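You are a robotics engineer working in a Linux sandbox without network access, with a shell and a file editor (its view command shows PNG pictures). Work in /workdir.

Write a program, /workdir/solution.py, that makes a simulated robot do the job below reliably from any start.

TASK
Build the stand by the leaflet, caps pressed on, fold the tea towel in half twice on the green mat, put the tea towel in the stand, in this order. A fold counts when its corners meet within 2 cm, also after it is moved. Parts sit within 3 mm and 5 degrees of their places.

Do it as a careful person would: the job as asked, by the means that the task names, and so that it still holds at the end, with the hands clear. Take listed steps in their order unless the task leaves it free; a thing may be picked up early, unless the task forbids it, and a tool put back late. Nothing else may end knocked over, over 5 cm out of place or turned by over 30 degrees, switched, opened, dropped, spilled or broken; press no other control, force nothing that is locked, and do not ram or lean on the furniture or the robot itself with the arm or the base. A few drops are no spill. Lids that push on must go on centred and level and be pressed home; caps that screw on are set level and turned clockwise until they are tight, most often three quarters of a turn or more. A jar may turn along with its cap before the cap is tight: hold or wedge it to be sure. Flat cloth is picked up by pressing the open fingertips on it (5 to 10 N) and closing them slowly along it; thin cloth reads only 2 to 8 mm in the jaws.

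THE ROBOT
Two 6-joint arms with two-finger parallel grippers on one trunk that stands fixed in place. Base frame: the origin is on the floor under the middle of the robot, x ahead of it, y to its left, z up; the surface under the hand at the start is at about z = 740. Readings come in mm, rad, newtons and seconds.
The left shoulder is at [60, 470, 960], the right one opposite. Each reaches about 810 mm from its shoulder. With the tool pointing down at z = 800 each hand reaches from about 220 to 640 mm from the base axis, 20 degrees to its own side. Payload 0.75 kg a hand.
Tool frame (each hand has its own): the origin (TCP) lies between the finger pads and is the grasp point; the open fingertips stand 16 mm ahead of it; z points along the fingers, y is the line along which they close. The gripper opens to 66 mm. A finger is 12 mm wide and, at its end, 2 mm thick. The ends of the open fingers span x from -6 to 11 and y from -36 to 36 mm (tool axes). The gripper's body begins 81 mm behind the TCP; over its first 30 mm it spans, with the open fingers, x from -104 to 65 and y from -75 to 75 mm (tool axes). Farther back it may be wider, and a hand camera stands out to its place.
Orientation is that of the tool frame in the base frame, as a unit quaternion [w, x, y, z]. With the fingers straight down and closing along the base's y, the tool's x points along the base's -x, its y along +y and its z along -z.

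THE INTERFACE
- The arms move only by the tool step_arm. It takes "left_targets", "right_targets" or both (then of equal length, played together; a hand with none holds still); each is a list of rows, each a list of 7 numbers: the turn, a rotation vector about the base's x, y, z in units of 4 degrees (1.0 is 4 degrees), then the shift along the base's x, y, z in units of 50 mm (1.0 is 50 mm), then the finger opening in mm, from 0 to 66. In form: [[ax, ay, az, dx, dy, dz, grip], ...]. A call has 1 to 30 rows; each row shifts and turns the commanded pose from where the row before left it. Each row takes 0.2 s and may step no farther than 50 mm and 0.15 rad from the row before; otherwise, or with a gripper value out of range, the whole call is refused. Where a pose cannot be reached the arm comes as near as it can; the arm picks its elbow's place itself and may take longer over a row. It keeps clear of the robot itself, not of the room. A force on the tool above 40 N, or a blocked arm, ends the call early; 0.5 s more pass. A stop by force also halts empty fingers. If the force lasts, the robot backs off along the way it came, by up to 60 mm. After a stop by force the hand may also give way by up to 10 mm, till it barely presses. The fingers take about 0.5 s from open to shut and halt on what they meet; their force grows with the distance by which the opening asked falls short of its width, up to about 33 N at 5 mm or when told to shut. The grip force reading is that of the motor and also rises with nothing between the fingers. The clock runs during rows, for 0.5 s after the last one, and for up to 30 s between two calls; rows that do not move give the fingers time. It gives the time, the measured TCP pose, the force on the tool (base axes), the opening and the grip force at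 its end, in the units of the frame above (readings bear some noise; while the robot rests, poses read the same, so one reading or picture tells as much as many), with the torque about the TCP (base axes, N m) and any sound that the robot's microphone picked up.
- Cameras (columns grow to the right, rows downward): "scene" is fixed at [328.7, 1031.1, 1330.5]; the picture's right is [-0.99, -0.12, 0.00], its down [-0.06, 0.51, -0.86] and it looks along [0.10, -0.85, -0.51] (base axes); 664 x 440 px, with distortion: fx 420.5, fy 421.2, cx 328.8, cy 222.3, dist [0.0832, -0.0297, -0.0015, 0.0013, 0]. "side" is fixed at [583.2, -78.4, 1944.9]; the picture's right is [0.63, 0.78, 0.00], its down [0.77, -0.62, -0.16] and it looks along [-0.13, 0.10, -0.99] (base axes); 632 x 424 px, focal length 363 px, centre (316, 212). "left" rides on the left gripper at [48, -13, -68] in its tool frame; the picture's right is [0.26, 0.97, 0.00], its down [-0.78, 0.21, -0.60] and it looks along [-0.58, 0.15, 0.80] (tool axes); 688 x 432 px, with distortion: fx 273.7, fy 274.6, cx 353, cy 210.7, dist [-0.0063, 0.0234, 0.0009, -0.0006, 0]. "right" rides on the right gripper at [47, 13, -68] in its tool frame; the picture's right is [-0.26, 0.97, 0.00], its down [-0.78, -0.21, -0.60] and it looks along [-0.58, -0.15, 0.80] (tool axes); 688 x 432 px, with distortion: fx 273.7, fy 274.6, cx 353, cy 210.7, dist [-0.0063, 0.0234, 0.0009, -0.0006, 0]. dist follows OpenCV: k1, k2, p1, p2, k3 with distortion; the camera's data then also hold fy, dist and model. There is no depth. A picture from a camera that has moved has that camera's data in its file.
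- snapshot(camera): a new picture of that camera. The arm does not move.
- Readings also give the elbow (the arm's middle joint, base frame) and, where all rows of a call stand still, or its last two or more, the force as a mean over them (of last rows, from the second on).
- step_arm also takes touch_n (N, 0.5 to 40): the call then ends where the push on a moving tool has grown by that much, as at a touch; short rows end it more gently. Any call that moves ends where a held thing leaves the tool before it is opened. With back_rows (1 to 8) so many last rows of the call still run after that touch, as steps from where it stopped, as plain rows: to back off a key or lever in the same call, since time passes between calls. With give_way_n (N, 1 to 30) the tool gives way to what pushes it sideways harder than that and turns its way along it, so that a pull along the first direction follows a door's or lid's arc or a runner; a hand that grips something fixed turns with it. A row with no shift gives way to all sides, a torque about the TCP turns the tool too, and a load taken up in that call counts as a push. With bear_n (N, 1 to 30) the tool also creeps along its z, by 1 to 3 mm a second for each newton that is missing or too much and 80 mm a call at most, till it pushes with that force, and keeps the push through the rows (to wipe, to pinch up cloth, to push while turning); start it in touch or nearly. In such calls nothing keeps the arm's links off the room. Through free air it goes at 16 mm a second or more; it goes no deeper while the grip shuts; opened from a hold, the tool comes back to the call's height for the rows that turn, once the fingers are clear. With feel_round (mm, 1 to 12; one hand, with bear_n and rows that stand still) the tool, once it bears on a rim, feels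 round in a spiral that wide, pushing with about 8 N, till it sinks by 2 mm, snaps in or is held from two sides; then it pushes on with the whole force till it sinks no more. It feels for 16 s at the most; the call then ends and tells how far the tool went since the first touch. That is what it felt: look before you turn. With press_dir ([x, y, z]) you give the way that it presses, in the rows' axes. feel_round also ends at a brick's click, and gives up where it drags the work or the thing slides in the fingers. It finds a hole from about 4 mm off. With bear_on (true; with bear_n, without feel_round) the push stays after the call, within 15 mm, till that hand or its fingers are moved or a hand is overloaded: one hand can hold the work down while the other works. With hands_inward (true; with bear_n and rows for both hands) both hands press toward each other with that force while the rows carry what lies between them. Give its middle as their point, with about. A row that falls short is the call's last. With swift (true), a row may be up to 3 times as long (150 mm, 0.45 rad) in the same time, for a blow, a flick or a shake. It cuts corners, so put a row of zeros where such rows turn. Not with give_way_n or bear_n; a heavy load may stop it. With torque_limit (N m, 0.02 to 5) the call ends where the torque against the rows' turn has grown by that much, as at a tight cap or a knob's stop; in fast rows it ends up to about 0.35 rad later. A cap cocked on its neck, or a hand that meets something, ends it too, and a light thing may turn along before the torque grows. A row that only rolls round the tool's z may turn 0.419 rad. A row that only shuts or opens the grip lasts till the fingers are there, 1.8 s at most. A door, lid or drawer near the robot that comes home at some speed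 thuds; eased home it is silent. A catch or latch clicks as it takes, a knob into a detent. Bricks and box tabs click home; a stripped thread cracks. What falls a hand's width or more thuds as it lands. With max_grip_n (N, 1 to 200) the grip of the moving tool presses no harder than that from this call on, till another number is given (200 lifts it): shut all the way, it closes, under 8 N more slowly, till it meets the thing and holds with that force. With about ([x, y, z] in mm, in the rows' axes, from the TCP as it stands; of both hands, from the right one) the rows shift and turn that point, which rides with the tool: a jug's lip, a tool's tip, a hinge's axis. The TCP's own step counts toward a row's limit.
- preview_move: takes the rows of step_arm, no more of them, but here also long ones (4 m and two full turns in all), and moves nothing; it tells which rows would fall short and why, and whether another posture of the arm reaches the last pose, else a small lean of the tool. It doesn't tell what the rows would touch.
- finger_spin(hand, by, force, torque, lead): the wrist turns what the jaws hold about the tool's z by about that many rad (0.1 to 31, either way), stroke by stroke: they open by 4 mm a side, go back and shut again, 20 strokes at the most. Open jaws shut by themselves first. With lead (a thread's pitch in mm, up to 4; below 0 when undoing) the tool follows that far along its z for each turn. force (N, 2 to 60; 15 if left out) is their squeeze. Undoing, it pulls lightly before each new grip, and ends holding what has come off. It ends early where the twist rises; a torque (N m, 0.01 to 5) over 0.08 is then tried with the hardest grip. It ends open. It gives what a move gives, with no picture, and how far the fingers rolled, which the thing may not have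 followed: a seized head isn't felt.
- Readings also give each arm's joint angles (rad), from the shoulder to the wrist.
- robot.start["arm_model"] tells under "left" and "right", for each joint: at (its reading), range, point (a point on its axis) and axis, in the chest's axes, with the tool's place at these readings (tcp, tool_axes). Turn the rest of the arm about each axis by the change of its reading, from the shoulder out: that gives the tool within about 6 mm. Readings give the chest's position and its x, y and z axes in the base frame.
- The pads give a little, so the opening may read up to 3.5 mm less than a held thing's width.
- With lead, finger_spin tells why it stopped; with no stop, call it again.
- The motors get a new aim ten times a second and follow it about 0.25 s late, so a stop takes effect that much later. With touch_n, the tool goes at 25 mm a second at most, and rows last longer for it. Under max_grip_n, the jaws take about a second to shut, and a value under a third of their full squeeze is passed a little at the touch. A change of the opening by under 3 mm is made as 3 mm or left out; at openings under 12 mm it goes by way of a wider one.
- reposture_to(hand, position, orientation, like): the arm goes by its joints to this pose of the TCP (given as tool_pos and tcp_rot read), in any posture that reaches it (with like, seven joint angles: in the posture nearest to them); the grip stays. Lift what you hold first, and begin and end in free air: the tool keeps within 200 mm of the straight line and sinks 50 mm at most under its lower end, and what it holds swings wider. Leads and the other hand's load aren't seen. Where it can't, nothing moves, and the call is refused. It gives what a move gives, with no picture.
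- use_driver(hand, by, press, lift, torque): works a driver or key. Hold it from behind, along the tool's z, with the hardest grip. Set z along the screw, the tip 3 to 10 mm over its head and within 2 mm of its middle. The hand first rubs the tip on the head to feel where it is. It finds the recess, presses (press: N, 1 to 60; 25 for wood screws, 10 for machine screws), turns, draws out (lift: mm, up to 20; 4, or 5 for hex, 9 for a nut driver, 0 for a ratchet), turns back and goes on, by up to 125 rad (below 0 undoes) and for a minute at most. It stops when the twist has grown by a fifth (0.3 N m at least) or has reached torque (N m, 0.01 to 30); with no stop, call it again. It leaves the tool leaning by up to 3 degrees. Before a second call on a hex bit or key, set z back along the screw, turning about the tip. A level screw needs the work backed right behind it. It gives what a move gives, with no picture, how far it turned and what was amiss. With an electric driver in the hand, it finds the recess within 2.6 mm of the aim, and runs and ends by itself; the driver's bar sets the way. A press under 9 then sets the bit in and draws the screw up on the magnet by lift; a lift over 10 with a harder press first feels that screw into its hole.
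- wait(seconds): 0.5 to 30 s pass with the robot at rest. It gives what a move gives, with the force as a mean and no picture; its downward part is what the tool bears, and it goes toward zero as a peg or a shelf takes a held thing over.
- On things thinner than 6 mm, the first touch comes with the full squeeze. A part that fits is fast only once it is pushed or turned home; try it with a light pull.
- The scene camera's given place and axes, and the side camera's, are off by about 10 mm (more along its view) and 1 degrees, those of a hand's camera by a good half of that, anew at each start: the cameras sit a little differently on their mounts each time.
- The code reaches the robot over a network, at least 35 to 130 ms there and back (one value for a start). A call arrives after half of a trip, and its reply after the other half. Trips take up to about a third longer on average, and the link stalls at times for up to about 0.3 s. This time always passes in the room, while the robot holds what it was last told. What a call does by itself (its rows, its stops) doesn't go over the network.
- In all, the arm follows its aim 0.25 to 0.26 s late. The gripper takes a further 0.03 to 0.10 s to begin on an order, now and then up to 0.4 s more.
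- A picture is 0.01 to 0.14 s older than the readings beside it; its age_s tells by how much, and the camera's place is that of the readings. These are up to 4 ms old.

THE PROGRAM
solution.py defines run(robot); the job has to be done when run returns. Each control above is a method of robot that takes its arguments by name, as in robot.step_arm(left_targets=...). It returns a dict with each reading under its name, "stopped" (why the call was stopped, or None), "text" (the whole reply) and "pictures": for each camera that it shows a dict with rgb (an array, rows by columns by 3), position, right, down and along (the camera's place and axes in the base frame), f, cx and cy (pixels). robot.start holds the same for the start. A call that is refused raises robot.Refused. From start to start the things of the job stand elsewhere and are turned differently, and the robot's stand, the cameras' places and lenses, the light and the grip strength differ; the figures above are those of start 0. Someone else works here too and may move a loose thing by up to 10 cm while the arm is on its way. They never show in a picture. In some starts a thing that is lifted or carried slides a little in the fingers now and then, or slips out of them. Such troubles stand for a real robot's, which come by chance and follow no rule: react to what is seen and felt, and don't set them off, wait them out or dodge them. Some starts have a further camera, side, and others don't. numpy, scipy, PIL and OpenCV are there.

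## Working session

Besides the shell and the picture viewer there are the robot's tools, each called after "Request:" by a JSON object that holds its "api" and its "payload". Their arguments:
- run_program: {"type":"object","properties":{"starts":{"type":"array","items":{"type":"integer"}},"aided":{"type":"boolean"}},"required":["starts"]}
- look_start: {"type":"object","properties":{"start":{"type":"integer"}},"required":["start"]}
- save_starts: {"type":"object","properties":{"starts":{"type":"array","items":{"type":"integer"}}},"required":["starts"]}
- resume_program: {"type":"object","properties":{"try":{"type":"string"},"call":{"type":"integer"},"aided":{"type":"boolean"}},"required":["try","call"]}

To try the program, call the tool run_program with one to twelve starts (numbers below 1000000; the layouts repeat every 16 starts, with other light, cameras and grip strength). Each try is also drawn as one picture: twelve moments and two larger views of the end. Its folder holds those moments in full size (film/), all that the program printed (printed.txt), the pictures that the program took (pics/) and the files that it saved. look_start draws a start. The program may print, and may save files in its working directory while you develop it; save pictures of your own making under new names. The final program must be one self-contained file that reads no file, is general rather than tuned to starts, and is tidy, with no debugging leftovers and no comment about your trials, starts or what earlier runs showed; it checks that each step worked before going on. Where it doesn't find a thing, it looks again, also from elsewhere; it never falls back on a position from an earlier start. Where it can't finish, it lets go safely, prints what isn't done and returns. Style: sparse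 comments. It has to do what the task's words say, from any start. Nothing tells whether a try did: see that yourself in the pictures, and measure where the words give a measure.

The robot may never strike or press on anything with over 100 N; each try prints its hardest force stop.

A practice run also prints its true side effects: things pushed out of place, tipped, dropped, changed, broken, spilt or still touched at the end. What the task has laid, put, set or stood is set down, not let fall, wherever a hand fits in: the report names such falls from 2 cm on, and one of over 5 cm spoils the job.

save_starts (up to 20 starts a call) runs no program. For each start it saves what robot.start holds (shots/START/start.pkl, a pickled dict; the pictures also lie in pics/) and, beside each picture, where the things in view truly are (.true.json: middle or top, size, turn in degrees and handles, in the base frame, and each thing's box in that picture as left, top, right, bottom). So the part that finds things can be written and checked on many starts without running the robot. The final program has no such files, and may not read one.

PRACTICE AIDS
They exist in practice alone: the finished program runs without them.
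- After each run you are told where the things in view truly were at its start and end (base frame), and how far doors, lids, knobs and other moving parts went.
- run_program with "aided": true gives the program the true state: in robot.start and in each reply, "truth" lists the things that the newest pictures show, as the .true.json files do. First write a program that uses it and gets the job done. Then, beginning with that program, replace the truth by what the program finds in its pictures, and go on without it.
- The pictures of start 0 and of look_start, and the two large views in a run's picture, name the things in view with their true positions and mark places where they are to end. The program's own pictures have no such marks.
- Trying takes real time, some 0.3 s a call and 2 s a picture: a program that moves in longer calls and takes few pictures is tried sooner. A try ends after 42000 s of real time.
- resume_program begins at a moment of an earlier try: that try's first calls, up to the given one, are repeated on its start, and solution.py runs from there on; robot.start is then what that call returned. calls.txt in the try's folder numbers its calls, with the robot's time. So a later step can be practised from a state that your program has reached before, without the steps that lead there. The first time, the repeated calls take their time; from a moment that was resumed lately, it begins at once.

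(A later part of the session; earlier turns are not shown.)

```bash
cd /workdir && sed -n 1,54p src/h_towel.py; sed -n 100,330p src/h_towel.py
```

```text
# ---------------------------------------------------------------- the towel

PINCH, PINCH_AHEAD, PINCH_ASIDE = 48.0, 18.0, 12.0
SCOOP, SCOOPED_HEM, JOG_INSET, LAYER = 64.0, 58.0, 22.0, 0.9
# Stops of the held far edge: x from where it is to end, height, pitch and roll.
LAY_OUT = (120, 238, 35, 0), (65, 208, 30, 0), (0, 183, 22, 0), (-75, 158, 12, 0), (-141, 140, 5, 0)
# Stops of the held closed corner: its place in the stand's frame and the share of its turn.
STOW = (-10, 110, 82, 0), (-17, 25, 80, 0.2), (-6, -52, 72, 0.55), (30, -76, 58, 0.85), (62, -76, 44, 1), (82, -70, 34, 1)
STAND_BOX = [list(itertools.product(np.linspace(-146, 146, 9), (-116, 116), (-12, 0)))]
BUILT_BOX = [list(itertools.product(np.linspace(-146, 146, 9), (-116, 116), (-12, WOOD_TOP)))]
HALF_WIDTH = 68.0


def over(arm, point, heading, pitch=0.0, roll=0.0):
    """The fingertips at point, the hand leaning as far as its reach asks for."""
    point = np.asarray(point, float)
    pose = frame(point, spin(toward(heading) * roll)) @ tip_pose(np.zeros(3), heading, pitch)
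    return leaned(arm, pose, point, 0.12)


def best_pitched(arm, path):
    """path(pitch) at the least pitch that leaves the joints room."""
    options = map(path, sorted(rad(np.arange(-20, 41, 2.5)), key=abs))
    return max(options, key=lambda poses: min(0.1, *map(arm.margin, poses)))


def tips(arm):
    return apply(arm.pose, TIP * UP)


class Folder(Builder):
    """Folds the towel and lays it in the stand."""

    def cloth(self, shots):
        box = BUILT_BOX if self.built else STAND_BOX
        return ClothView([shot.without(box, self.stand) for shot in shots], self.mat)

    def look_over_mat(self):
        shots = []
        for arm in self.arms:
            spots = [np.array([x, self.mat[1, 3] + arm.side * 160, CLOTH]) for x in (310, 460, 600)]
            shots += [self.look(arm, spot, 0, 340, 12, 8) for spot in spots]
            self.rest(arm)
        return self.cloth(shots)

    def lane(self):
        """The y at which the open towel lies on the mat, clear of the stand."""
        clear = max(apply(self.stand, STAND_BOX[0])[:, 1].max() + 222, apply(self.stand, [-DOWEL_X, DOWEL_Y, 0])[1] + 262)
        return np.clip(clear, self.mat[1, 3] + np.clip(-self.mat[1, 3], -15, 15), self.mat[1, 3] + 30)

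    def square_towel(self, ahead):
        """Slides the open towel until it lies square, so far ahead of the mat's middle; returns its pose."""

    def free_corner(self, arm, view, towel):
        """Pulls the far corner on the arm's side out from under the leaflet or the tray; returns whether it had to."""
        corner = towel @ frame([TOWEL[0], arm.side * TOWEL[1], 0])
        beyond, beside = view.covered(corner, arm.side)
        say('   covered', arm.side, beyond, beside)  #dev
        if beside < 22:
            return False
        if beyond > beside:
            self.pry(arm, corner @ frame([-30, -arm.side * 20, 0]))
        x, way = (-60, [-40, 0, 0]) if beyond > beside else (70, [0, -arm.side * 75, 0])
        self.slide([towel, towel, towel @ frame(way)], {hand: np.array([x, hand.side * 160, 0]) for hand in self.arms}, 6)
        return True

    def pry(self, arm, spot):
        """Spreads the fingers: one draws the cloth at spot back along its x, the other keeps what is beyond from following."""
        point, out, widths = spot[:3, 3], spot[:3, 0], np.linspace(12, OPEN, 15)
        upright = tip_pose(np.zeros(3), handy(arm, point, bearing(spot[:, 1])))
        pose = leaned(arm, frame(point, spin(-rad(12) * spot[:3, 1])) @ upright, point, 0.2)
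        apart, push = pose[:3, 1] * np.sign(pose[:3, 1] @ out), {arm: -6 * UP}
        poses = [shifted(pose, width / 2 * apart - max(width - 34, 0) * out) for width in widths]
        self.travel(arm, shifted(poses[0], -100 * pose[:3, 2]), raised(poses[0], 14), opening=widths[0])
        self.settle(arm, within=2)
        self.move(arm, poses[0], speed=30)
        self.move_together({arm: poses[:1] * 2}, speed=0, push=push)
        say('PRY', tips(arm) - apply(arm.goal, TIP * UP), float(deg(np.arccos(-pose[2, 2])))); self.shoot(arm)  #dev
        self.move_together({arm: poses[1:]}, speed=0, grips={arm: OPEN}, push=push)
        say('PRY', tips(arm) - apply(arm.goal, TIP * UP)); self.shoot(arm)  #dev
        self.move(arm, shifted(arm.pose, -20 * pose[:3, 2]), shifted(poses[-1], -100 * pose[:3, 2]), speed=80)
        self.rest(arm)

    def pinch_corner(self, arm, towel):
        """Pinches up the far corner on the arm's side; returns the hand's pitch and how far the corner is ahead of it."""
        guess = towel @ frame([TOWEL[0], arm.side * TOWEL[1], 0])
        for distance, reach in ((210, 40), (280, 70)):
            shot = self.look(arm, apply(guess, [-25, -arm.side * 25, 0]), 0, distance, 13, 12)
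            corner, share = self.cloth([shot]).corner(guess, arm.side, (50, 50), reach)
            say('CORNER', arm.name, corner[:3, 3], float(deg(bearing(corner[:, 0]))), float(share))  #dev
            if share > 0.6:
                break
        if share < 0.4:
            raise Trouble('a corner of the towel is not where it was')
        heading, inward = bearing(corner[:, 0]), -arm.side * corner[:3, 1]
        end = apply(corner, [-PINCH_AHEAD, 0, 0]) + (PINCH_ASIDE + PINCH) * inward
        pitch = least_pitch(arm, end - 8 * corner[:3, 0], heading)
        end -= 10 * pitch * corner[:3, 0]
        start = end - (PINCH / 2 - 1) * inward
        self.travel(arm, tip_pose(start + 70 * UP, heading, pitch), tip_pose(start + 9 * UP, heading, pitch), opening=PINCH)
        self.settle(arm, within=2)
        self.move(arm, tip_pose(start - 6 * UP, heading, pitch), speed=30)
        self.move_together({arm: [tip_pose(end - 6 * UP, heading, pitch)]}, speed=12, pressing=True, grips={arm: 0})
        self.jaws(arm, 0, 2)
        say('PINCH', arm.name, float(deg(pitch)), arm.opening, arm.force, (arm.pose - arm.goal)[:3, 3])  #dev
        self.move(arm, tip_pose(end + 14 * UP, heading, pitch), speed=60)
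        if arm.opening < 1:
            raise Trouble(f'the {arm.name} hand missed the towel')
        return pitch, (corner[:3, 3] - end) @ towel[:3, 0] - 2 * pitch

    def fold_lengthwise(self):
        """Lifts the towel by its far corners, lays half of it toward the robot and the other half back over it."""
        towel = self.square_towel(-42)
        holds = {arm: self.pinch_corner(arm, towel) for arm in self.arms}
        span, length = norm((self.left.goal - self.right.goal)[:2, 3]), 2 * TOWEL[0] - PINCH_AHEAD
        edge = frame([np.clip(460, *self.mat[0, 3] + [-5, 25]), self.lane() - 10, CLOTH])

        def both(*stops):
            return {arm: [over(arm, apply(edge, [x - ahead, arm.side * span / 2, height]), bearing(edge[:, 0]),
                               min(pitch + rad(lean), rad(38)), arm.side * rad(roll)) for x, height, lean, roll in stops]
                    for arm, (pitch, ahead) in holds.items()}

        lift = both((135, length, 35, 0))
        self.move_together({arm: [shifted(arm.goal, [-40, 0, 120])] + lift[arm] for arm in self.arms}, speed=120)
        for _ in range(8):
            span += 8
            self.move_together(both((135, length, 35, 0)))
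            reached = (tips(self.left) - tips(self.right))[1]
            if span - reached > 4:
                break
        span = reached
        say('span', span, self.left.opening, self.right.opening); peek(self, 'hang')  #dev
        self.move_together(both(*LAY_OUT), speed=80)
        edge = shifted(edge, [-8, 10, 0])
        stops = (-125, 105, 10, 0), (-90, 75, 25, 0), (-40, 44, 35, 0)
        corners, seen = apply(edge, [[-26, TOWEL[1], 0], [-26, -TOWEL[1], 0]]), [False, False]
        for look in range(4):
            self.move_together(both(*stops), speed=80)
            for k, arm in enumerate(self.arms):
                view = self.cloth([self.shoot(arm)])
                corner, share = view.corner(frame(corners[k], edge[:3, :3]), arm.side, (16, 30), 14 if seen[k] else 45, 6)
                seen[k] |= share > 0.45
                corners[k] = corner[:3, 3] if share > 0.45 else corners[k] + (0 if seen[k] else 4 * look) * edge[:3, 0]
            c = peek(self, 'edge'); say('FAR edge', corners[:, :2].ravel(), seen, *([] if c is None else ['lower', (corners - c[[0, 1]])[:, :2].ravel()]))  #dev
            edge = frame(corners.mean(0), rz(bearing(corners[0] - corners[1]) - np.pi / 2))
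            if look and all(seen):
                break
            stops = (-10, 28, 28, 0),
        self.strip = edge @ frame([-HALF_WIDTH, 0, 0])
        edge = edge @ frame([2, 1, 0])
        self.move_together(both((0, 24, 5, 15), (1, 8, 0, 7.5)), speed=60)
        self.move_together(both((1, -2, 0, 0)), speed=30)
        span += 64
        self.move_together(both((1, -2, 0, 0)), speed=20, pressing=True, grips=dict.fromkeys(self.arms, PINCH))
        say('released', edge[:2, 3], float(deg(bearing(edge[:, 0]))), *[(arm.pose - arm.goal)[:3, 3] for arm in self.arms])  #dev
        self.move_together({arm: [raised(arm.pose, 15), leaned(arm, raised(arm.goal, 130))] for arm in self.arms}, speed=80)
        peek(self, 'laid1')  #dev
        self.free_hands()

    def slide(self, stops, spots, force=4.0):
        """Presses the fingertips on spots of the towel, {arm: spot}, and takes it, taut, through three level poses."""
        start, between, end = stops

        def poses(height, stretch, *places):
            return {arm: [over(arm, apply(place, spot + [0, arm.side * stretch, height]), 0) for place in places]
                    for arm, spot in spots.items()}

        for arm in spots:
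            self.travel(arm, *poses(45, 0, start)[arm], *poses(14, 0, start)[arm], opening=0)
        self.move_together(poses(2, 0, start), speed=30)
        self.move_together(poses(2, 7, start, *[blend(between, end, share) for share in np.linspace(0, 1, 5)]),
                           speed=50, push=dict.fromkeys(spots, -force * UP))
        say('   slide', *[tips(arm) - apply(end, spot) for arm, spot in spots.items()], float(norm(tips(self.left) - tips(self.right))))  #dev
        for arm in spots:
            arm.goal = arm.pose
        self.move_together({arm: [raised(arm.pose, 15), leaned(arm, raised(arm.pose, 70))] for arm in spots}, speed=80)
        for arm in spots:
            arm.grip = OPEN
            self.rest(arm)

    def measure_end(self, arm, guess):
        """The end of the folded towel near guess, with x pointing out of it, and half its width."""
        for _ in range(2):
            spot = apply(guess, [-15, 0, 0])
            view = self.cloth([self.look(arm, spot, arm.natural_heading(spot), 280, 14, 12)])
            found = [view.corner(guess @ frame([0, side * HALF_WIDTH, 0]), side, (45, 45), 45, 18) for side in (1, -1)]
            (first, second), share = (corner[:3, 3] for corner, _ in found), min(share for _, share in found)
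            say('END', arm.name, first, second, float(norm(first - second)), float(deg(bearing(first - second))) - 90, float(share)); peek(self, 'end')  #dev
            if share > 0.5 and abs(norm(first - second) / 2 - HALF_WIDTH) < 12:
                return frame((first + second) / 2, rz(bearing(first - second) - np.pi / 2)), norm(first - second) / 2
            guess = frame((first + second) / 2, guess[:3, :3])
        raise Trouble('an end of the towel is not where it was')

    def scoop(self, arm, edge):
        """Gathers both layers at an edge, whose x points into the cloth; returns whether the jaws hold them.

        One finger pins them while the other pushes them up into a ridge; the jaws shut on that just off the mat.
        """
        inward, pin, widths = edge[:3, 0], apply(edge, [SCOOP - 6, 0, 0]), np.linspace(SCOOP, 28, 14)
        heading = handy(arm, pin, bearing(edge[:, 1]))
        pitch, push = max(least_pitch(arm, spot, heading) for spot in (pin, edge[:3, 3])), {arm: -10 * UP}
        poses = [frame(pin, spin(np.cross(inward, UP) * rad(3.2 - 2.4 * width / SCOOP)))
                 @ tip_pose(-width / 2 * inward, heading, pitch) for width in widths]
        self.travel(arm, raised(poses[0], 50), raised(poses[0], 14), opening=SCOOP)
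        self.settle(arm, within=2)
        self.move(arm, poses[0], speed=30)
        self.move_together({arm: poses[:1] * 3}, speed=0, push=push)
        say('PRESSED', tips(arm) - apply(arm.goal, TIP * UP), 'tilt', float(deg(arm.pose[2, 1]) * np.sign(arm.pose[:3, 1] @ inward)))  #dev
        self.move_together({arm: poses[1:]}, speed=0, grips={arm: widths[-1]}, push=push)
        for height in (6, 9, 11):
            # The ridge's top can wedge at the upper end of the pads.
            self.move_together({arm: [tip_pose(pin - 9 * inward + height * UP, heading, pitch)] * 4}, speed=0, grips={arm: 18})
            closing = [shifted(arm.goal, step * inward) for step in np.linspace(1.5, 9, 6)]
            self.move_together({arm: closing}, speed=0, grips={arm: 0})
            width = self.jaws(arm, 0, 2)
            say('SCOOP', float(height), np.r_[arm.opening, arm.force, tips(arm) - apply(arm.goal, TIP * UP)]); peek(self, 'scooped')  #dev
            if width < 6:
                break
        self.move(arm, raised(arm.goal, 10), speed=60)
        if 2.2 < arm.opening < 8:
            return True
        self.move_together({arm: [raised(pose, 8) for pose in poses[::-1]]}, speed=0, grips={arm: SCOOP})
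        return False

    def fold_across(self):
        """The right hand lays the right end on the left one, which the left hand looks at and evens out meanwhile."""
        arm = self.right
        near, half = self.measure_end(arm, self.strip @ frame([0, -TOWEL[1], 0], rz(-np.pi / 2)))
        near = near @ HALF_TURN
        if not any(self.scoop(arm, near @ frame([deeper, -8, 0])) for deeper in (0, 5, 10)):
            raise Trouble('the right hand missed the towel')
        far = near @ frame([275, 0, 0])

        def path(*stops):
            """Each stop: where the held end is from the far one, its height and the hand's roll."""
            return [over(arm, apply(far, [x - SCOOPED_HEM, -9, height]), bearing(far[:, 0]) - np.pi / 2, 0, rad(roll))
                    for x, height, roll in stops]

        self.move(arm, *path((-225, 60, 0), (-265, 110, 0), (-235, 120, 0), (-180, 140, 0), (-130, 120, 10)), speed=80)
        far, half = self.measure_end(self.left, far)
        with contextlib.suppress(Trouble):
            corner, short, _ = self.measure_layers(self.left, far @ frame([0, -half, 0], rz(-np.pi / 2)))
            if short > 3:
                self.jog(self.left, corner, short + 5, 2)
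                far, half = self.measure_end(self.left, far)
        say('FAR', apply(inverse(near), far[:3, 3]), float(deg(bearing(far[:, 0]) - bearing(near[:, 0]))), arm.opening)  #dev
        self.rest(self.left)
        self.move(arm, *path((-60, 80, 0), (-25, 45, 0), (-6, 24, 0), (0, 14, 0)), speed=60)
        self.settle(arm, within=2, tries=3)
        peek(self, 'low')  #dev
        self.move(arm, *path((0, 9, 0)), speed=30)
        rise = OPEN / 2 * abs(arm.goal[2, 1])
        self.move_together({arm: [raised(arm.goal, rise)]}, speed=4, grips={arm: OPEN})
        self.jaws(arm, OPEN, 2)
        peek(self, 'opened')  #dev
        self.move(arm, shifted(arm.pose, -15 * arm.pose[:3, 2]), leaned(arm, shifted(arm.goal, -70 * arm.goal[:3, 2])), speed=60)
        peek(self, 'left')  #dev
        self.folded = far @ frame([-FOLDED[1], 0, 0], rz(-np.pi / 2))

    def smooth(self):
        """The right hand holds the fold down while the left one strokes the hem flat."""
        far = self.folded @ frame([0, FOLDED[1], 0], ACROSS)
        heading = bearing(far[:, 0])
        pin = over(self.right, apply(far, [-162, 0, 5.7]), heading - np.pi / 2, 0, rad(30))
        self.hold_down(self.right, pin)
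        for y, start, height in (0, -100, 10), (-20, -85, 7), (20, -85, 7):
            poses = [tip_pose(apply(far, [x, y, z]), heading + np.pi, rad(35))
                     for x, z in ((-20, 60), (start, 55), (start, height + 4), (start + 15, height), (-8, height), (-8, 55))]
            self.move(self.left, *poses[:3])
            self.settle(self.left, within=2, tries=3)
            self.move(self.left, *poses[3:5], speed=40)
            say('STROKE', tips(self.left) - apply(self.left.goal, TIP * UP), tips(self.right) - apply(self.right.goal, TIP * UP))  #dev
            self.move(self.left, poses[5])
            peek(self, 'combed')  #dev
        self.move(self.left, shifted(self.left.goal, [0, 80, 60]))
        self.move(self.right, raised(self.right.pose, 15), raised(pin, 66), speed=60)
        peek(self, 'done')  #dev
        self.rest(self.right)

    def match_corners(self):
        self.even_out(self.left)
        peek(self, 'jogged')  #dev
        self.rest(self.left)
```

View /workdir/view/a.png

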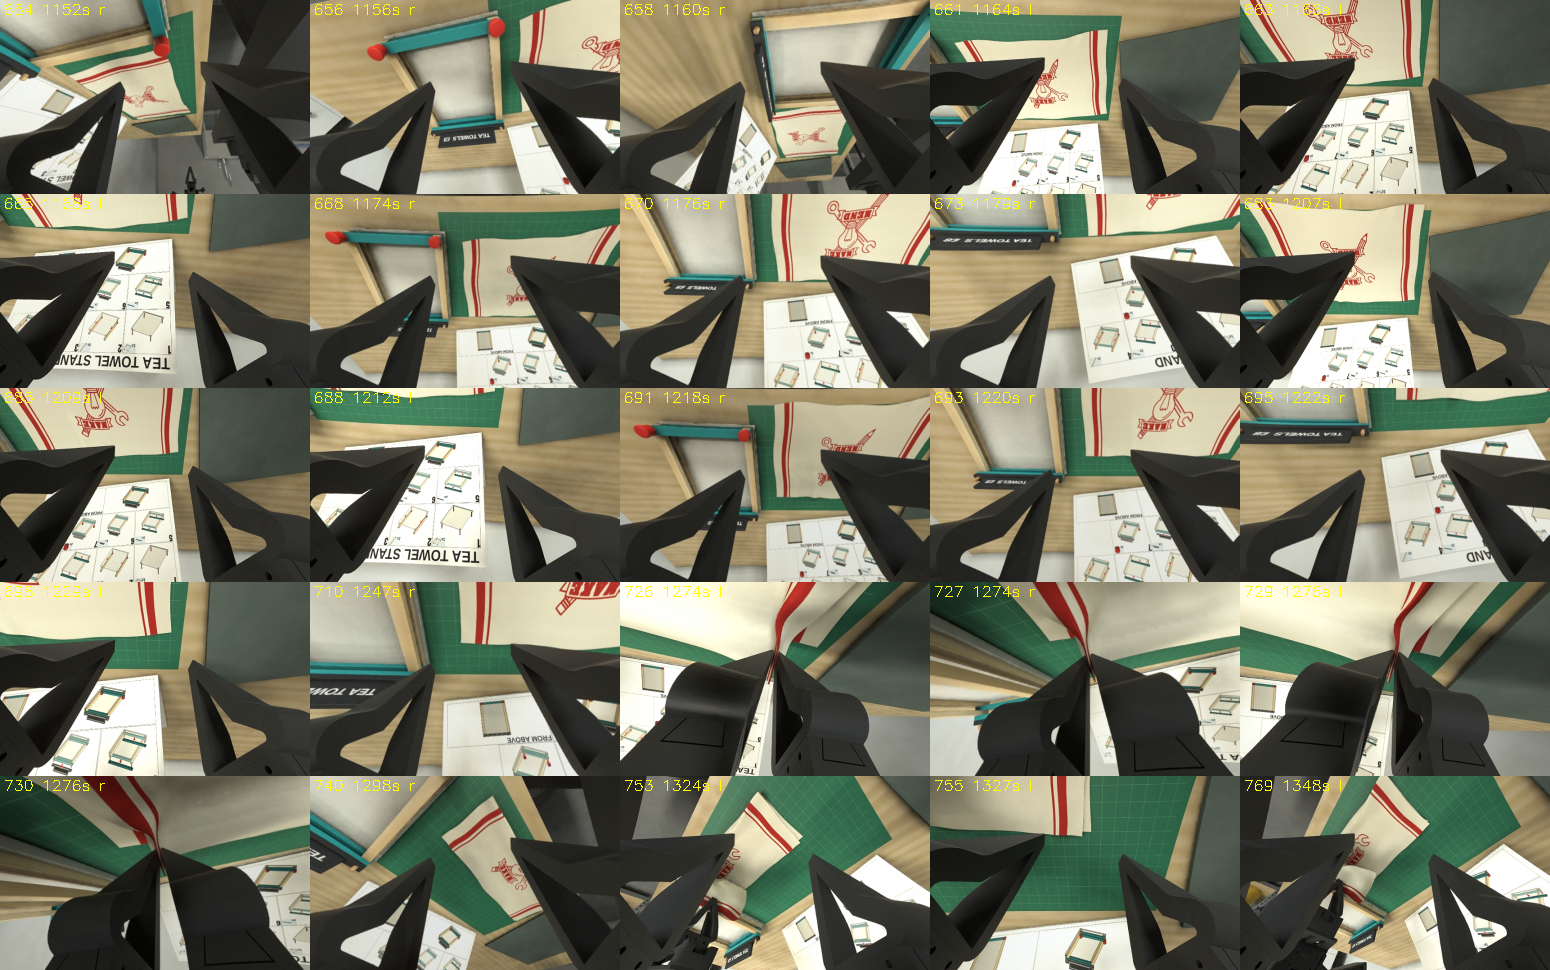

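```bash
cd /workdir; sed -n 330,520p src/h_towel.py
```

```text
        self.rest(self.left)

    def measure_layers(self, arm, corner):
        """The open corner of the layers, and how far the top one stops short of it along its y and its x."""
        shots = [self.look(arm, apply(corner, [-15, -10, 0]), bearing(corner[:, 0]), 190, 16, 4)]
        view = StandView(shots, self.mat, self.stand) if corner[2, 3] > BASE else self.cloth(shots)
        found, share = view.corner(corner, 1, (50, 30), 40)
        corner = frame(found[:3, 3], corner[:3, :3])
        end, short = view.shortfall(corner)
        ledge = view.ledge(corner @ frame([0, end - min(short, 45), 0]))
        say('OPEN', arm.name, corner[:2, 3], float(deg(bearing(corner[:, 0]))), float(share), end, 'ledge', float(ledge), 'short', float(short)); peek(self, 'jog')  #dev
        if share < 0.35 or not -9 < short < 45:
            raise Trouble('the layers of the towel do not lie on each other')
        return corner @ frame([0, end, 0]), short, ledge

    def even_out(self, arm):
        """Brings the folded towel's top layer up to the edges of those under it; returns how short its end still is."""
        corner, short, ledge = self.measure_layers(arm, self.folded @ frame([*FOLDED, 0]))
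        stowed = corner[2, 3] > BASE

        def room():
            x, y, _ = apply(inverse(self.stand), corner[:3, 3]) * stowed
            return {'end': x > -99, 'side': y < 76}

        for allowed in (7 if stowed else 10.5, 12.5):
            if ledge > allowed and room()['side']:
                self.jog(arm, corner @ frame([0, -short - 2 * JOG_INSET, 0], rz(-np.pi / 2)), ledge + 4, 4)
                corner, short, ledge = self.measure_layers(arm, corner)
        for _ in range(4):
            # Where much of the lower layers is bare they would buckle against the stop, so it stands on them.
            if short > 15:
                self.jog(arm, corner @ frame([0, 7 - short, 2]), 14, 1.3)
                corner, short, ledge = self.measure_layers(arm, corner)
        for allowed in (5, 7.5, 11.5):
            if short > allowed and room()['end']:
                self.jog(arm, corner, min(short, 15) + (9 if stowed else 7), 4)
                if stowed:
                    peek(self, 'uncombed')  #dev
                    self.comb(arm, corner)
                corner, short, ledge = self.measure_layers(arm, corner)
        if short > (16 if room()['end'] else 10) or ledge > 17:
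            raise Trouble('the corners of the towel do not meet')
        return short

    def drag(self, arm, poses, force, speed, **options):
        """Slides the pressing hand along poses, and then on by as much as friction has held it back."""
        push = {arm: -force * UP}
        self.move_together({arm: poses}, speed, push=push, **options)
        for _ in range(2):
            short = at_height((poses[-1] - arm.pose)[:3, 3], 0)
            say('   drag', short)  #dev
            if 3 < norm(short) < 3.3 * force:
                self.move_together({arm: [shifted(arm.goal, 0.8 * short)]}, 30, push=push, **options)

    def jog(self, arm, corner, travel, layers):
        """Next to a corner, one finger stands beyond it along its y as a stop, and the other rubs the top layer toward that."""
        stop, heading = apply(corner, [-JOG_INSET, 4, -1]), bearing(corner[:, 0])
        widths = np.linspace(10 + travel, 10, 9)
        poses = best_pitched(arm, lambda pitch: [frame(stop, spin(-corner[:3, 0] * layers * LAYER / (width + 2)))
                                                 @ tip_pose(-width / 2 * corner[:3, 1], heading, pitch) for width in widths])
        if min(map(arm.margin, poses)) < 0:
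            return
        self.travel(arm, raised(poses[0], 60), raised(poses[0], 20), opening=widths[0])
        self.settle(arm, within=1.5)
        self.move(arm, poses[0], speed=30)
        self.move_together({arm: poses[:1] * 3}, speed=0, push={arm: -8 * UP})
        self.drag(arm, poses[1:] + poses[-1:], 8, 0, grips={arm: widths[-1]})
        say('JOG', tips(arm) - apply(poses[-1], TIP * UP), float(deg(np.arcsin(-poses[0][2, 0]))), arm.opening); self.shoot(arm)  #dev
        arm.goal = arm.pose
        self.move_together({arm: [raised(arm.pose, 15), raised(arm.pose, 60)]}, speed=40, grips={arm: 30})

    def comb(self, arm, corner):
        """Strokes over hems that a jog has bent up at a corner in the stand, and presses them flat."""
        inset = max(10, apply(inverse(self.stand), corner[:3, 3])[1] - 70)
        points = apply(corner, [[-inset, y, z] for y, z in ((-50, 60), (-50, 16), (-5, 16), (-5, 6))])
        poses = best_pitched(arm, lambda pitch: [tip_pose(point, bearing(corner[:, 0]), pitch) for point in points])
        self.jaws(arm, 0)
        self.move(arm, *poses[:2], speed=80)
        self.settle(arm, within=2, tries=3)
        self.move(arm, *poses[2:], speed=40)
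        self.move_together({arm: poses[-1:] * 3}, speed=0, push={arm: -5 * UP})
        say('COMB', tips(arm) - apply(poses[-1], TIP * UP), arm.force); self.shoot(arm)  #dev
        self.move(arm, raised(arm.pose, 15), raised(arm.pose, 60), speed=60)
        arm.grip = OPEN

    def find_folded(self):
        """Brings the folded towel's pose up to date: x points to its open side and y to its open end."""
        shots = [self.look(self.right, self.folded[:3, 3] + [x, 0, 0], 0.3, 340, 12, 8) for x in (-70, 70)]
        pose, share = self.cloth(shots).whole(FOLDED, bearing(self.folded[:, 0]))
        say('FOLDED', pose[:3, 3], float(deg(bearing(pose[:, 0]))), float(share), 'moved', (inverse(self.folded) @ pose)[:2, 3])  #dev
        if share < 0.4:
            raise Trouble('the folded towel was not found')
        self.folded = pose

    def steer(self, arm, spot, end):
        """Presses the open fingertips on a spot of the folded towel and takes it to another level pose."""
        start = self.folded
        turn = wrap(bearing(end[:, 0]) - bearing(start[:, 0]))
        heading = arm.natural_heading(apply(start, spot)) - 0.2
        stops = [(apply(blend(start, end, share), spot), heading + 1.12 * share * turn) for share in np.linspace(0, 1, 5)]
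        pitch = max(rad(10), *(least_pitch(arm, *stop) for stop in stops))
        poses = [tip_pose(*stop, pitch) for stop in stops]
        self.travel(arm, raised(poses[0], 70), raised(poses[0], 16), opening=OPEN)
        self.move(arm, poses[0], speed=30)
        self.move_together({arm: poses[:1] * 2}, speed=0, push={arm: -12 * UP})
        self.folded = end
        self.drag(arm, poses[1:], 12, 60)
        arm.goal = arm.pose
        self.move(arm, raised(arm.pose, 15), leaned(arm, raised(arm.pose, 120)), speed=80)

    def take_closed_corner(self, arm, bite):
        """Sweeps the corner where both folds meet together from its two sides, and lifts it if the jaws hold it."""
        corner = self.folded @ frame([*-FOLDED, 0]) @ HALF_TURN
        shot = self.look(arm, apply(corner, [-25, -25, 0]), bearing(corner[:, 0]) + 0.8, 230, 13, 12)
        corner, share = self.cloth([shot]).corner(corner, 1, (90, 70), 40, 18)
        say('CLOSED', corner[:3, 3], float(deg(bearing(-corner[:, 0]))), float(share), 'moved', apply(inverse(self.folded), corner[:3, 3])[:2] + FOLDED)  #dev
        if share < 0.35:
            raise Trouble('the closed corner of the towel is not where it was')
        corner = corner @ frame(axes=rz(np.pi / 4))
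        pose, push = tip_pose(apply(corner, [-bite, 0, 0]), bearing(corner[:, 0])), {arm: -8 * UP}
        self.travel(arm, raised(pose, 50), raised(pose, 18), opening=OPEN)
        self.settle(arm, within=1.5)
        self.move(arm, raised(pose, 2), speed=30)
        self.move_together({arm: [pose] * 3}, speed=0, push=push)
        self.move_together({arm: [pose] * 27}, speed=0, grips={arm: 0}, push=push)
        self.jaws(arm, 0, 2)
        say('SCOOP3', np.r_[arm.opening, arm.force, tips(arm) - apply(arm.goal, TIP * UP)]); peek(self, 'stow')  #dev
        self.move(arm, raised(pose, 15), speed=60)
        if arm.opening < 1:
            self.let_go(arm, OPEN)
            return False
        self.move(arm, shifted(pose, 11 * corner[:3, 0] + 80 * UP), speed=60)
        return True

    def stow(self):
        """Draws the towel by its closed corner over the left wall and round into the far right corner of the stand."""
        self.measure_stand()
        arm, ahead = self.right, bearing(self.stand[:, 0])
        way = np.pi / 2 + 0.7 * max(ahead, 0)
        self.find_folded()
        beside = at_height(apply(self.stand, [3, DOWEL_Y, 0]) + 190 * toward(way), CLOTH)
        self.steer(arm, [-20, -35, 4], frame(beside, rz(way - rad(55))))
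        peek(self, 'steered')  #dev
        if not any(self.take_closed_corner(arm, bite) for bite in (21, 25, 18, 29)):
            raise Trouble('the right hand missed the towel')
        first = heading_of(arm.goal)
        turn = wrap(ahead - np.pi / 4 - first)
        for *stop, share in STOW:
            self.move(arm, tip_pose(apply(self.stand, stop), first + share * turn, rad(5)), speed=60)
        self.move_together({arm: [raised(arm.goal, 1)] * 8}, speed=0, grips={arm: 50})
        self.move(arm, raised(arm.goal, 110), speed=80)
        peek(self, 'stowed')  #dev

    def find_stowed(self):
        """Brings the pose of the towel in the stand up to date; returns its corners there, the open one first."""
        ahead = bearing(self.stand[:, 0])
        shots = [self.look(self.right, self.stand[:3, 3], ahead + turn, 330, 16, 8) for turn in (1.3, -0.2)]
        self.folded, share = StandView(shots, self.mat, self.stand).whole(FOLDED, ahead + np.pi / 2)
        outline = [[*FOLDED * signs, 0] for signs in itertools.product((1, -1), repeat=2)]
        corners = apply(inverse(self.stand) @ self.folded, outline)
        say('INSIDE', (inverse(self.stand) @ self.folded)[:2, 3], float(deg(bearing(self.folded[:, 0]))), float(deg(bearing((inverse(self.stand) @ self.folded)[:, 0]))), float(share), corners[:, :2].ravel().round()); peek(self, 'tidy')  #dev
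        if share < 0.3:
            raise Trouble('the towel does not lie in the stand')
        return corners[:, :2]

    def tidy(self):
        """Slides the towel clear of the walls, with room for the fingers at its open end."""
        for attempt in range(4):
            corners = self.find_stowed()
            if (np.abs(corners - [17, 0]) < np.array([110, 87]) + 6 * attempt).all():
                return
            spot = np.clip(apply(inverse(self.stand) @ self.folded, [-15, -25, 4]), [-40, -28, 0], [40, 28, 9])
            self.steer(self.right, apply(inverse(self.folded) @ self.stand, spot), self.stand @ frame([14, -8, 1], rz(rad(90))))
        raise Trouble('the towel does not lie clear of the walls')

    def match_again(self):
        """The drag has shifted the layers, and evening them out takes the towel toward the near wall."""
        for _ in range(2):
            self.tidy()
            if self.even_out(self.right) < 6:
                break
        peek(self, 'rejogged')  #dev
        self.rest(self.right)
```

```bash
cd /workdir/dev; python3 t159.py 162_start363 1295 1500 0.55; sed -n 740,830p ../runs/162_start363/calls.txt | awk '{printf "%s:%s%s ",$1,$2,substr($4,1,2)}'
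```

```text
184 184
9
740:1298.1sn 741:1302.0st 742:1303.0st 743:1304.1st 744:1305.3st 745:1306.5st 746:1309.7st 747:1312.0st 748:1313.8st 749:1314.8st 750:1315.8st 751:1320.5st 752:1323.7st 753:1323.8sn 754:1326.6st 755:1326.7sn 756:1327.9st 757:1330.3st 758:1331.3st 759:1332.5st 760:1334.1st 761:1335.3st 762:1338.9st 763:1339.6re 764:1340.4st 765:1341.2st 766:1343.6st 767:1345.2st 768:1348.1st 769:1348.2sn 770:1351.5st 771:1352.3re 772:1356.2st 773:1357.1st 774:1358.0st 775:1361.2st 776:1362.2st 777:1364.4st 778:1366.4st 779:1368.0st 780:1369.2st 781:1373.9st 782:1374.9st 783:1375.9st 784:1376.9st 785:1380.1st 786:1381.7st 787:1383.7st 788:1384.7st 789:1385.8st 790:1386.8st 791:1389.6st 792:1391.2st 793:1393.4st 794:1394.4st 795:1395.5st 796:1396.6st 797:1399.4st 798:1401.0st 799:1402.8st 800:1405.1st 801:1409.1st 802:1410.0re 803:1411.0st 804:1414.8st 805:1414.9sn 806:1416.2st 807:1418.7st 808:1419.7st 809:1420.7st 810:1421.7st 811:1423.4st 812:1424.6st 813:1427.6st 814:1428.9re 815:1429.8st 816:1430.6st 817:1433.0st 818:1434.6st 819:1436.6st 820:1436.7sn 821:1438.0st 822:1440.4st 823:1441.4st 824:1442.4st 825:1444.1st 826:1445.8st 827:1448.6st 828:1451.5st 829:1453.1st 830:1453.9re 
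```

View /workdir/view/a.png

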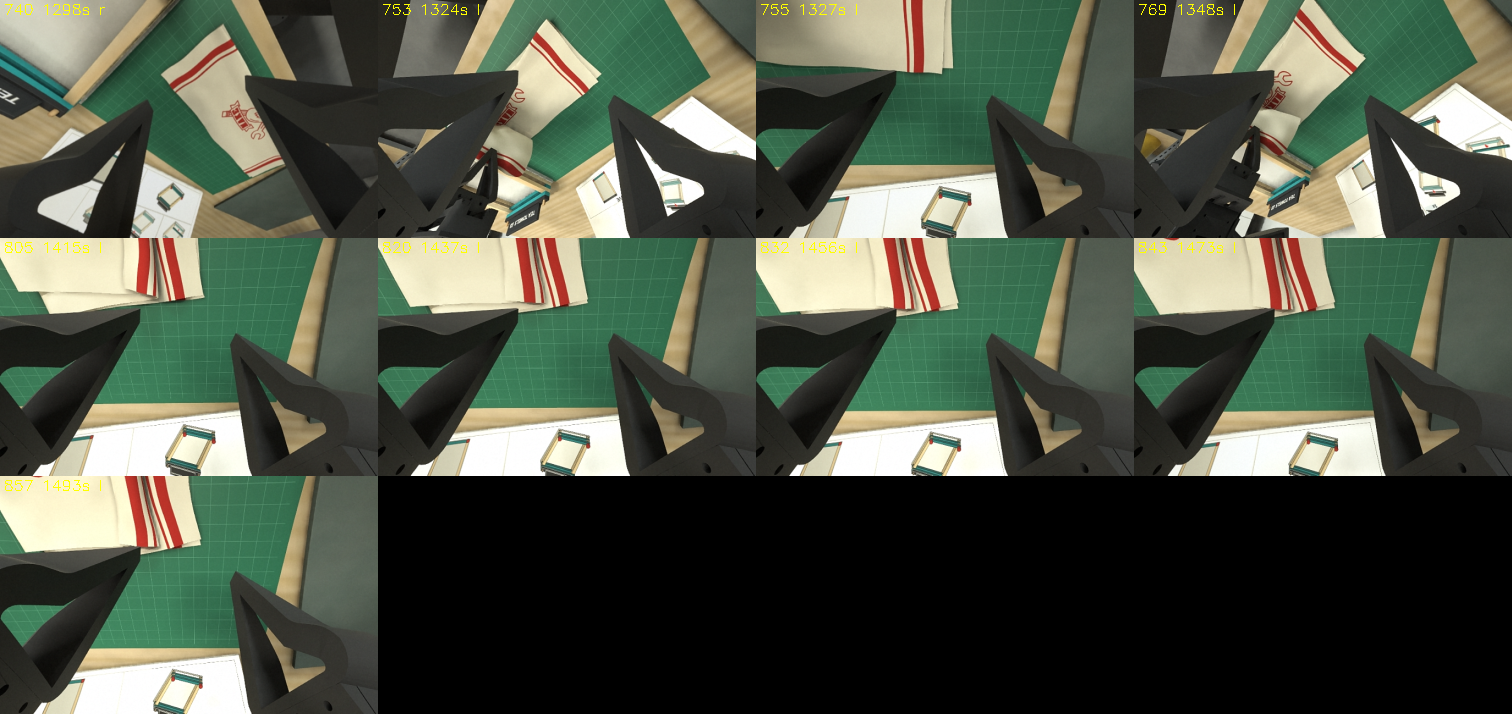

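```bash
cd /workdir/dev; python3 t159.py 162_start361 1200 1500 0.37; cp ../view/a.png ../view/b.png; python3 t159.py 162_start362 1130 1420 0.37
```

```text
323 323
42
269 269
36
```

View /workdir/view/b.png

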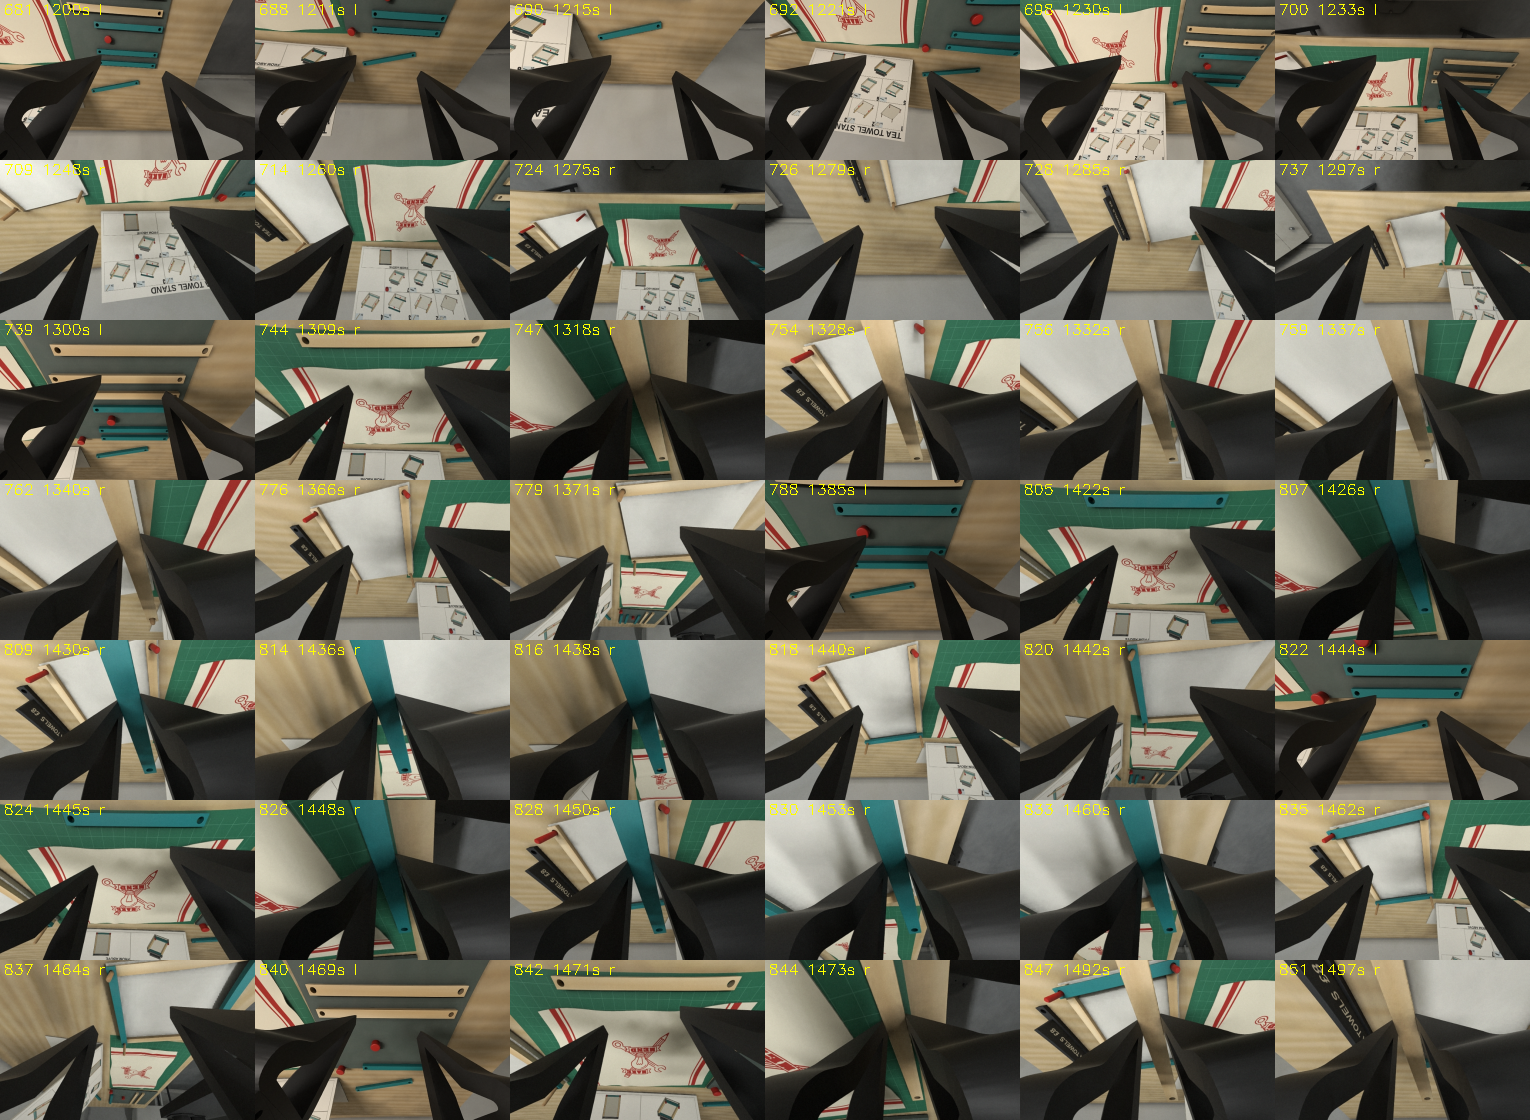

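View /workdir/view/a.png

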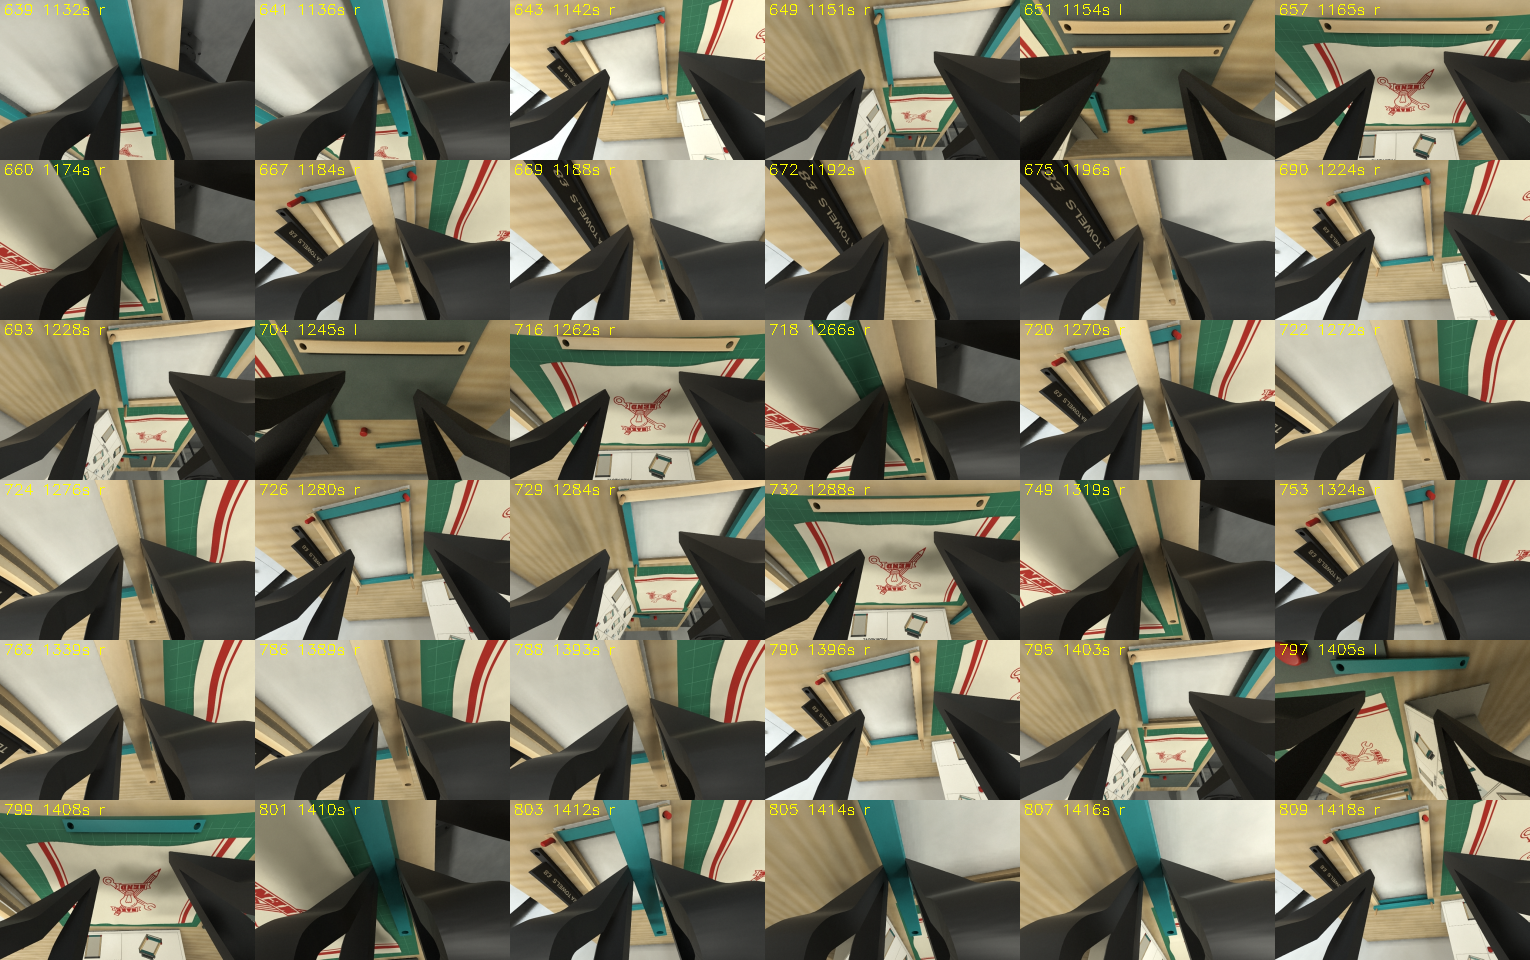

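```bash
cd /workdir/dev; sed -i "s|sorted(glob.glob(d+'/pics/\*.png'))|sorted(glob.glob(d+'/pics/*.png'),key=lambda p:int(p.split('/')[-1].split('_')[0]))|" t159.py; python3 t159.py 162_start361 1295 1430 0.45; cp ../view/a.png ../view/b.png; python3 t159.py 162_start362 1215 1345 0.45
```

```text
323 323
13
269 269
14
```

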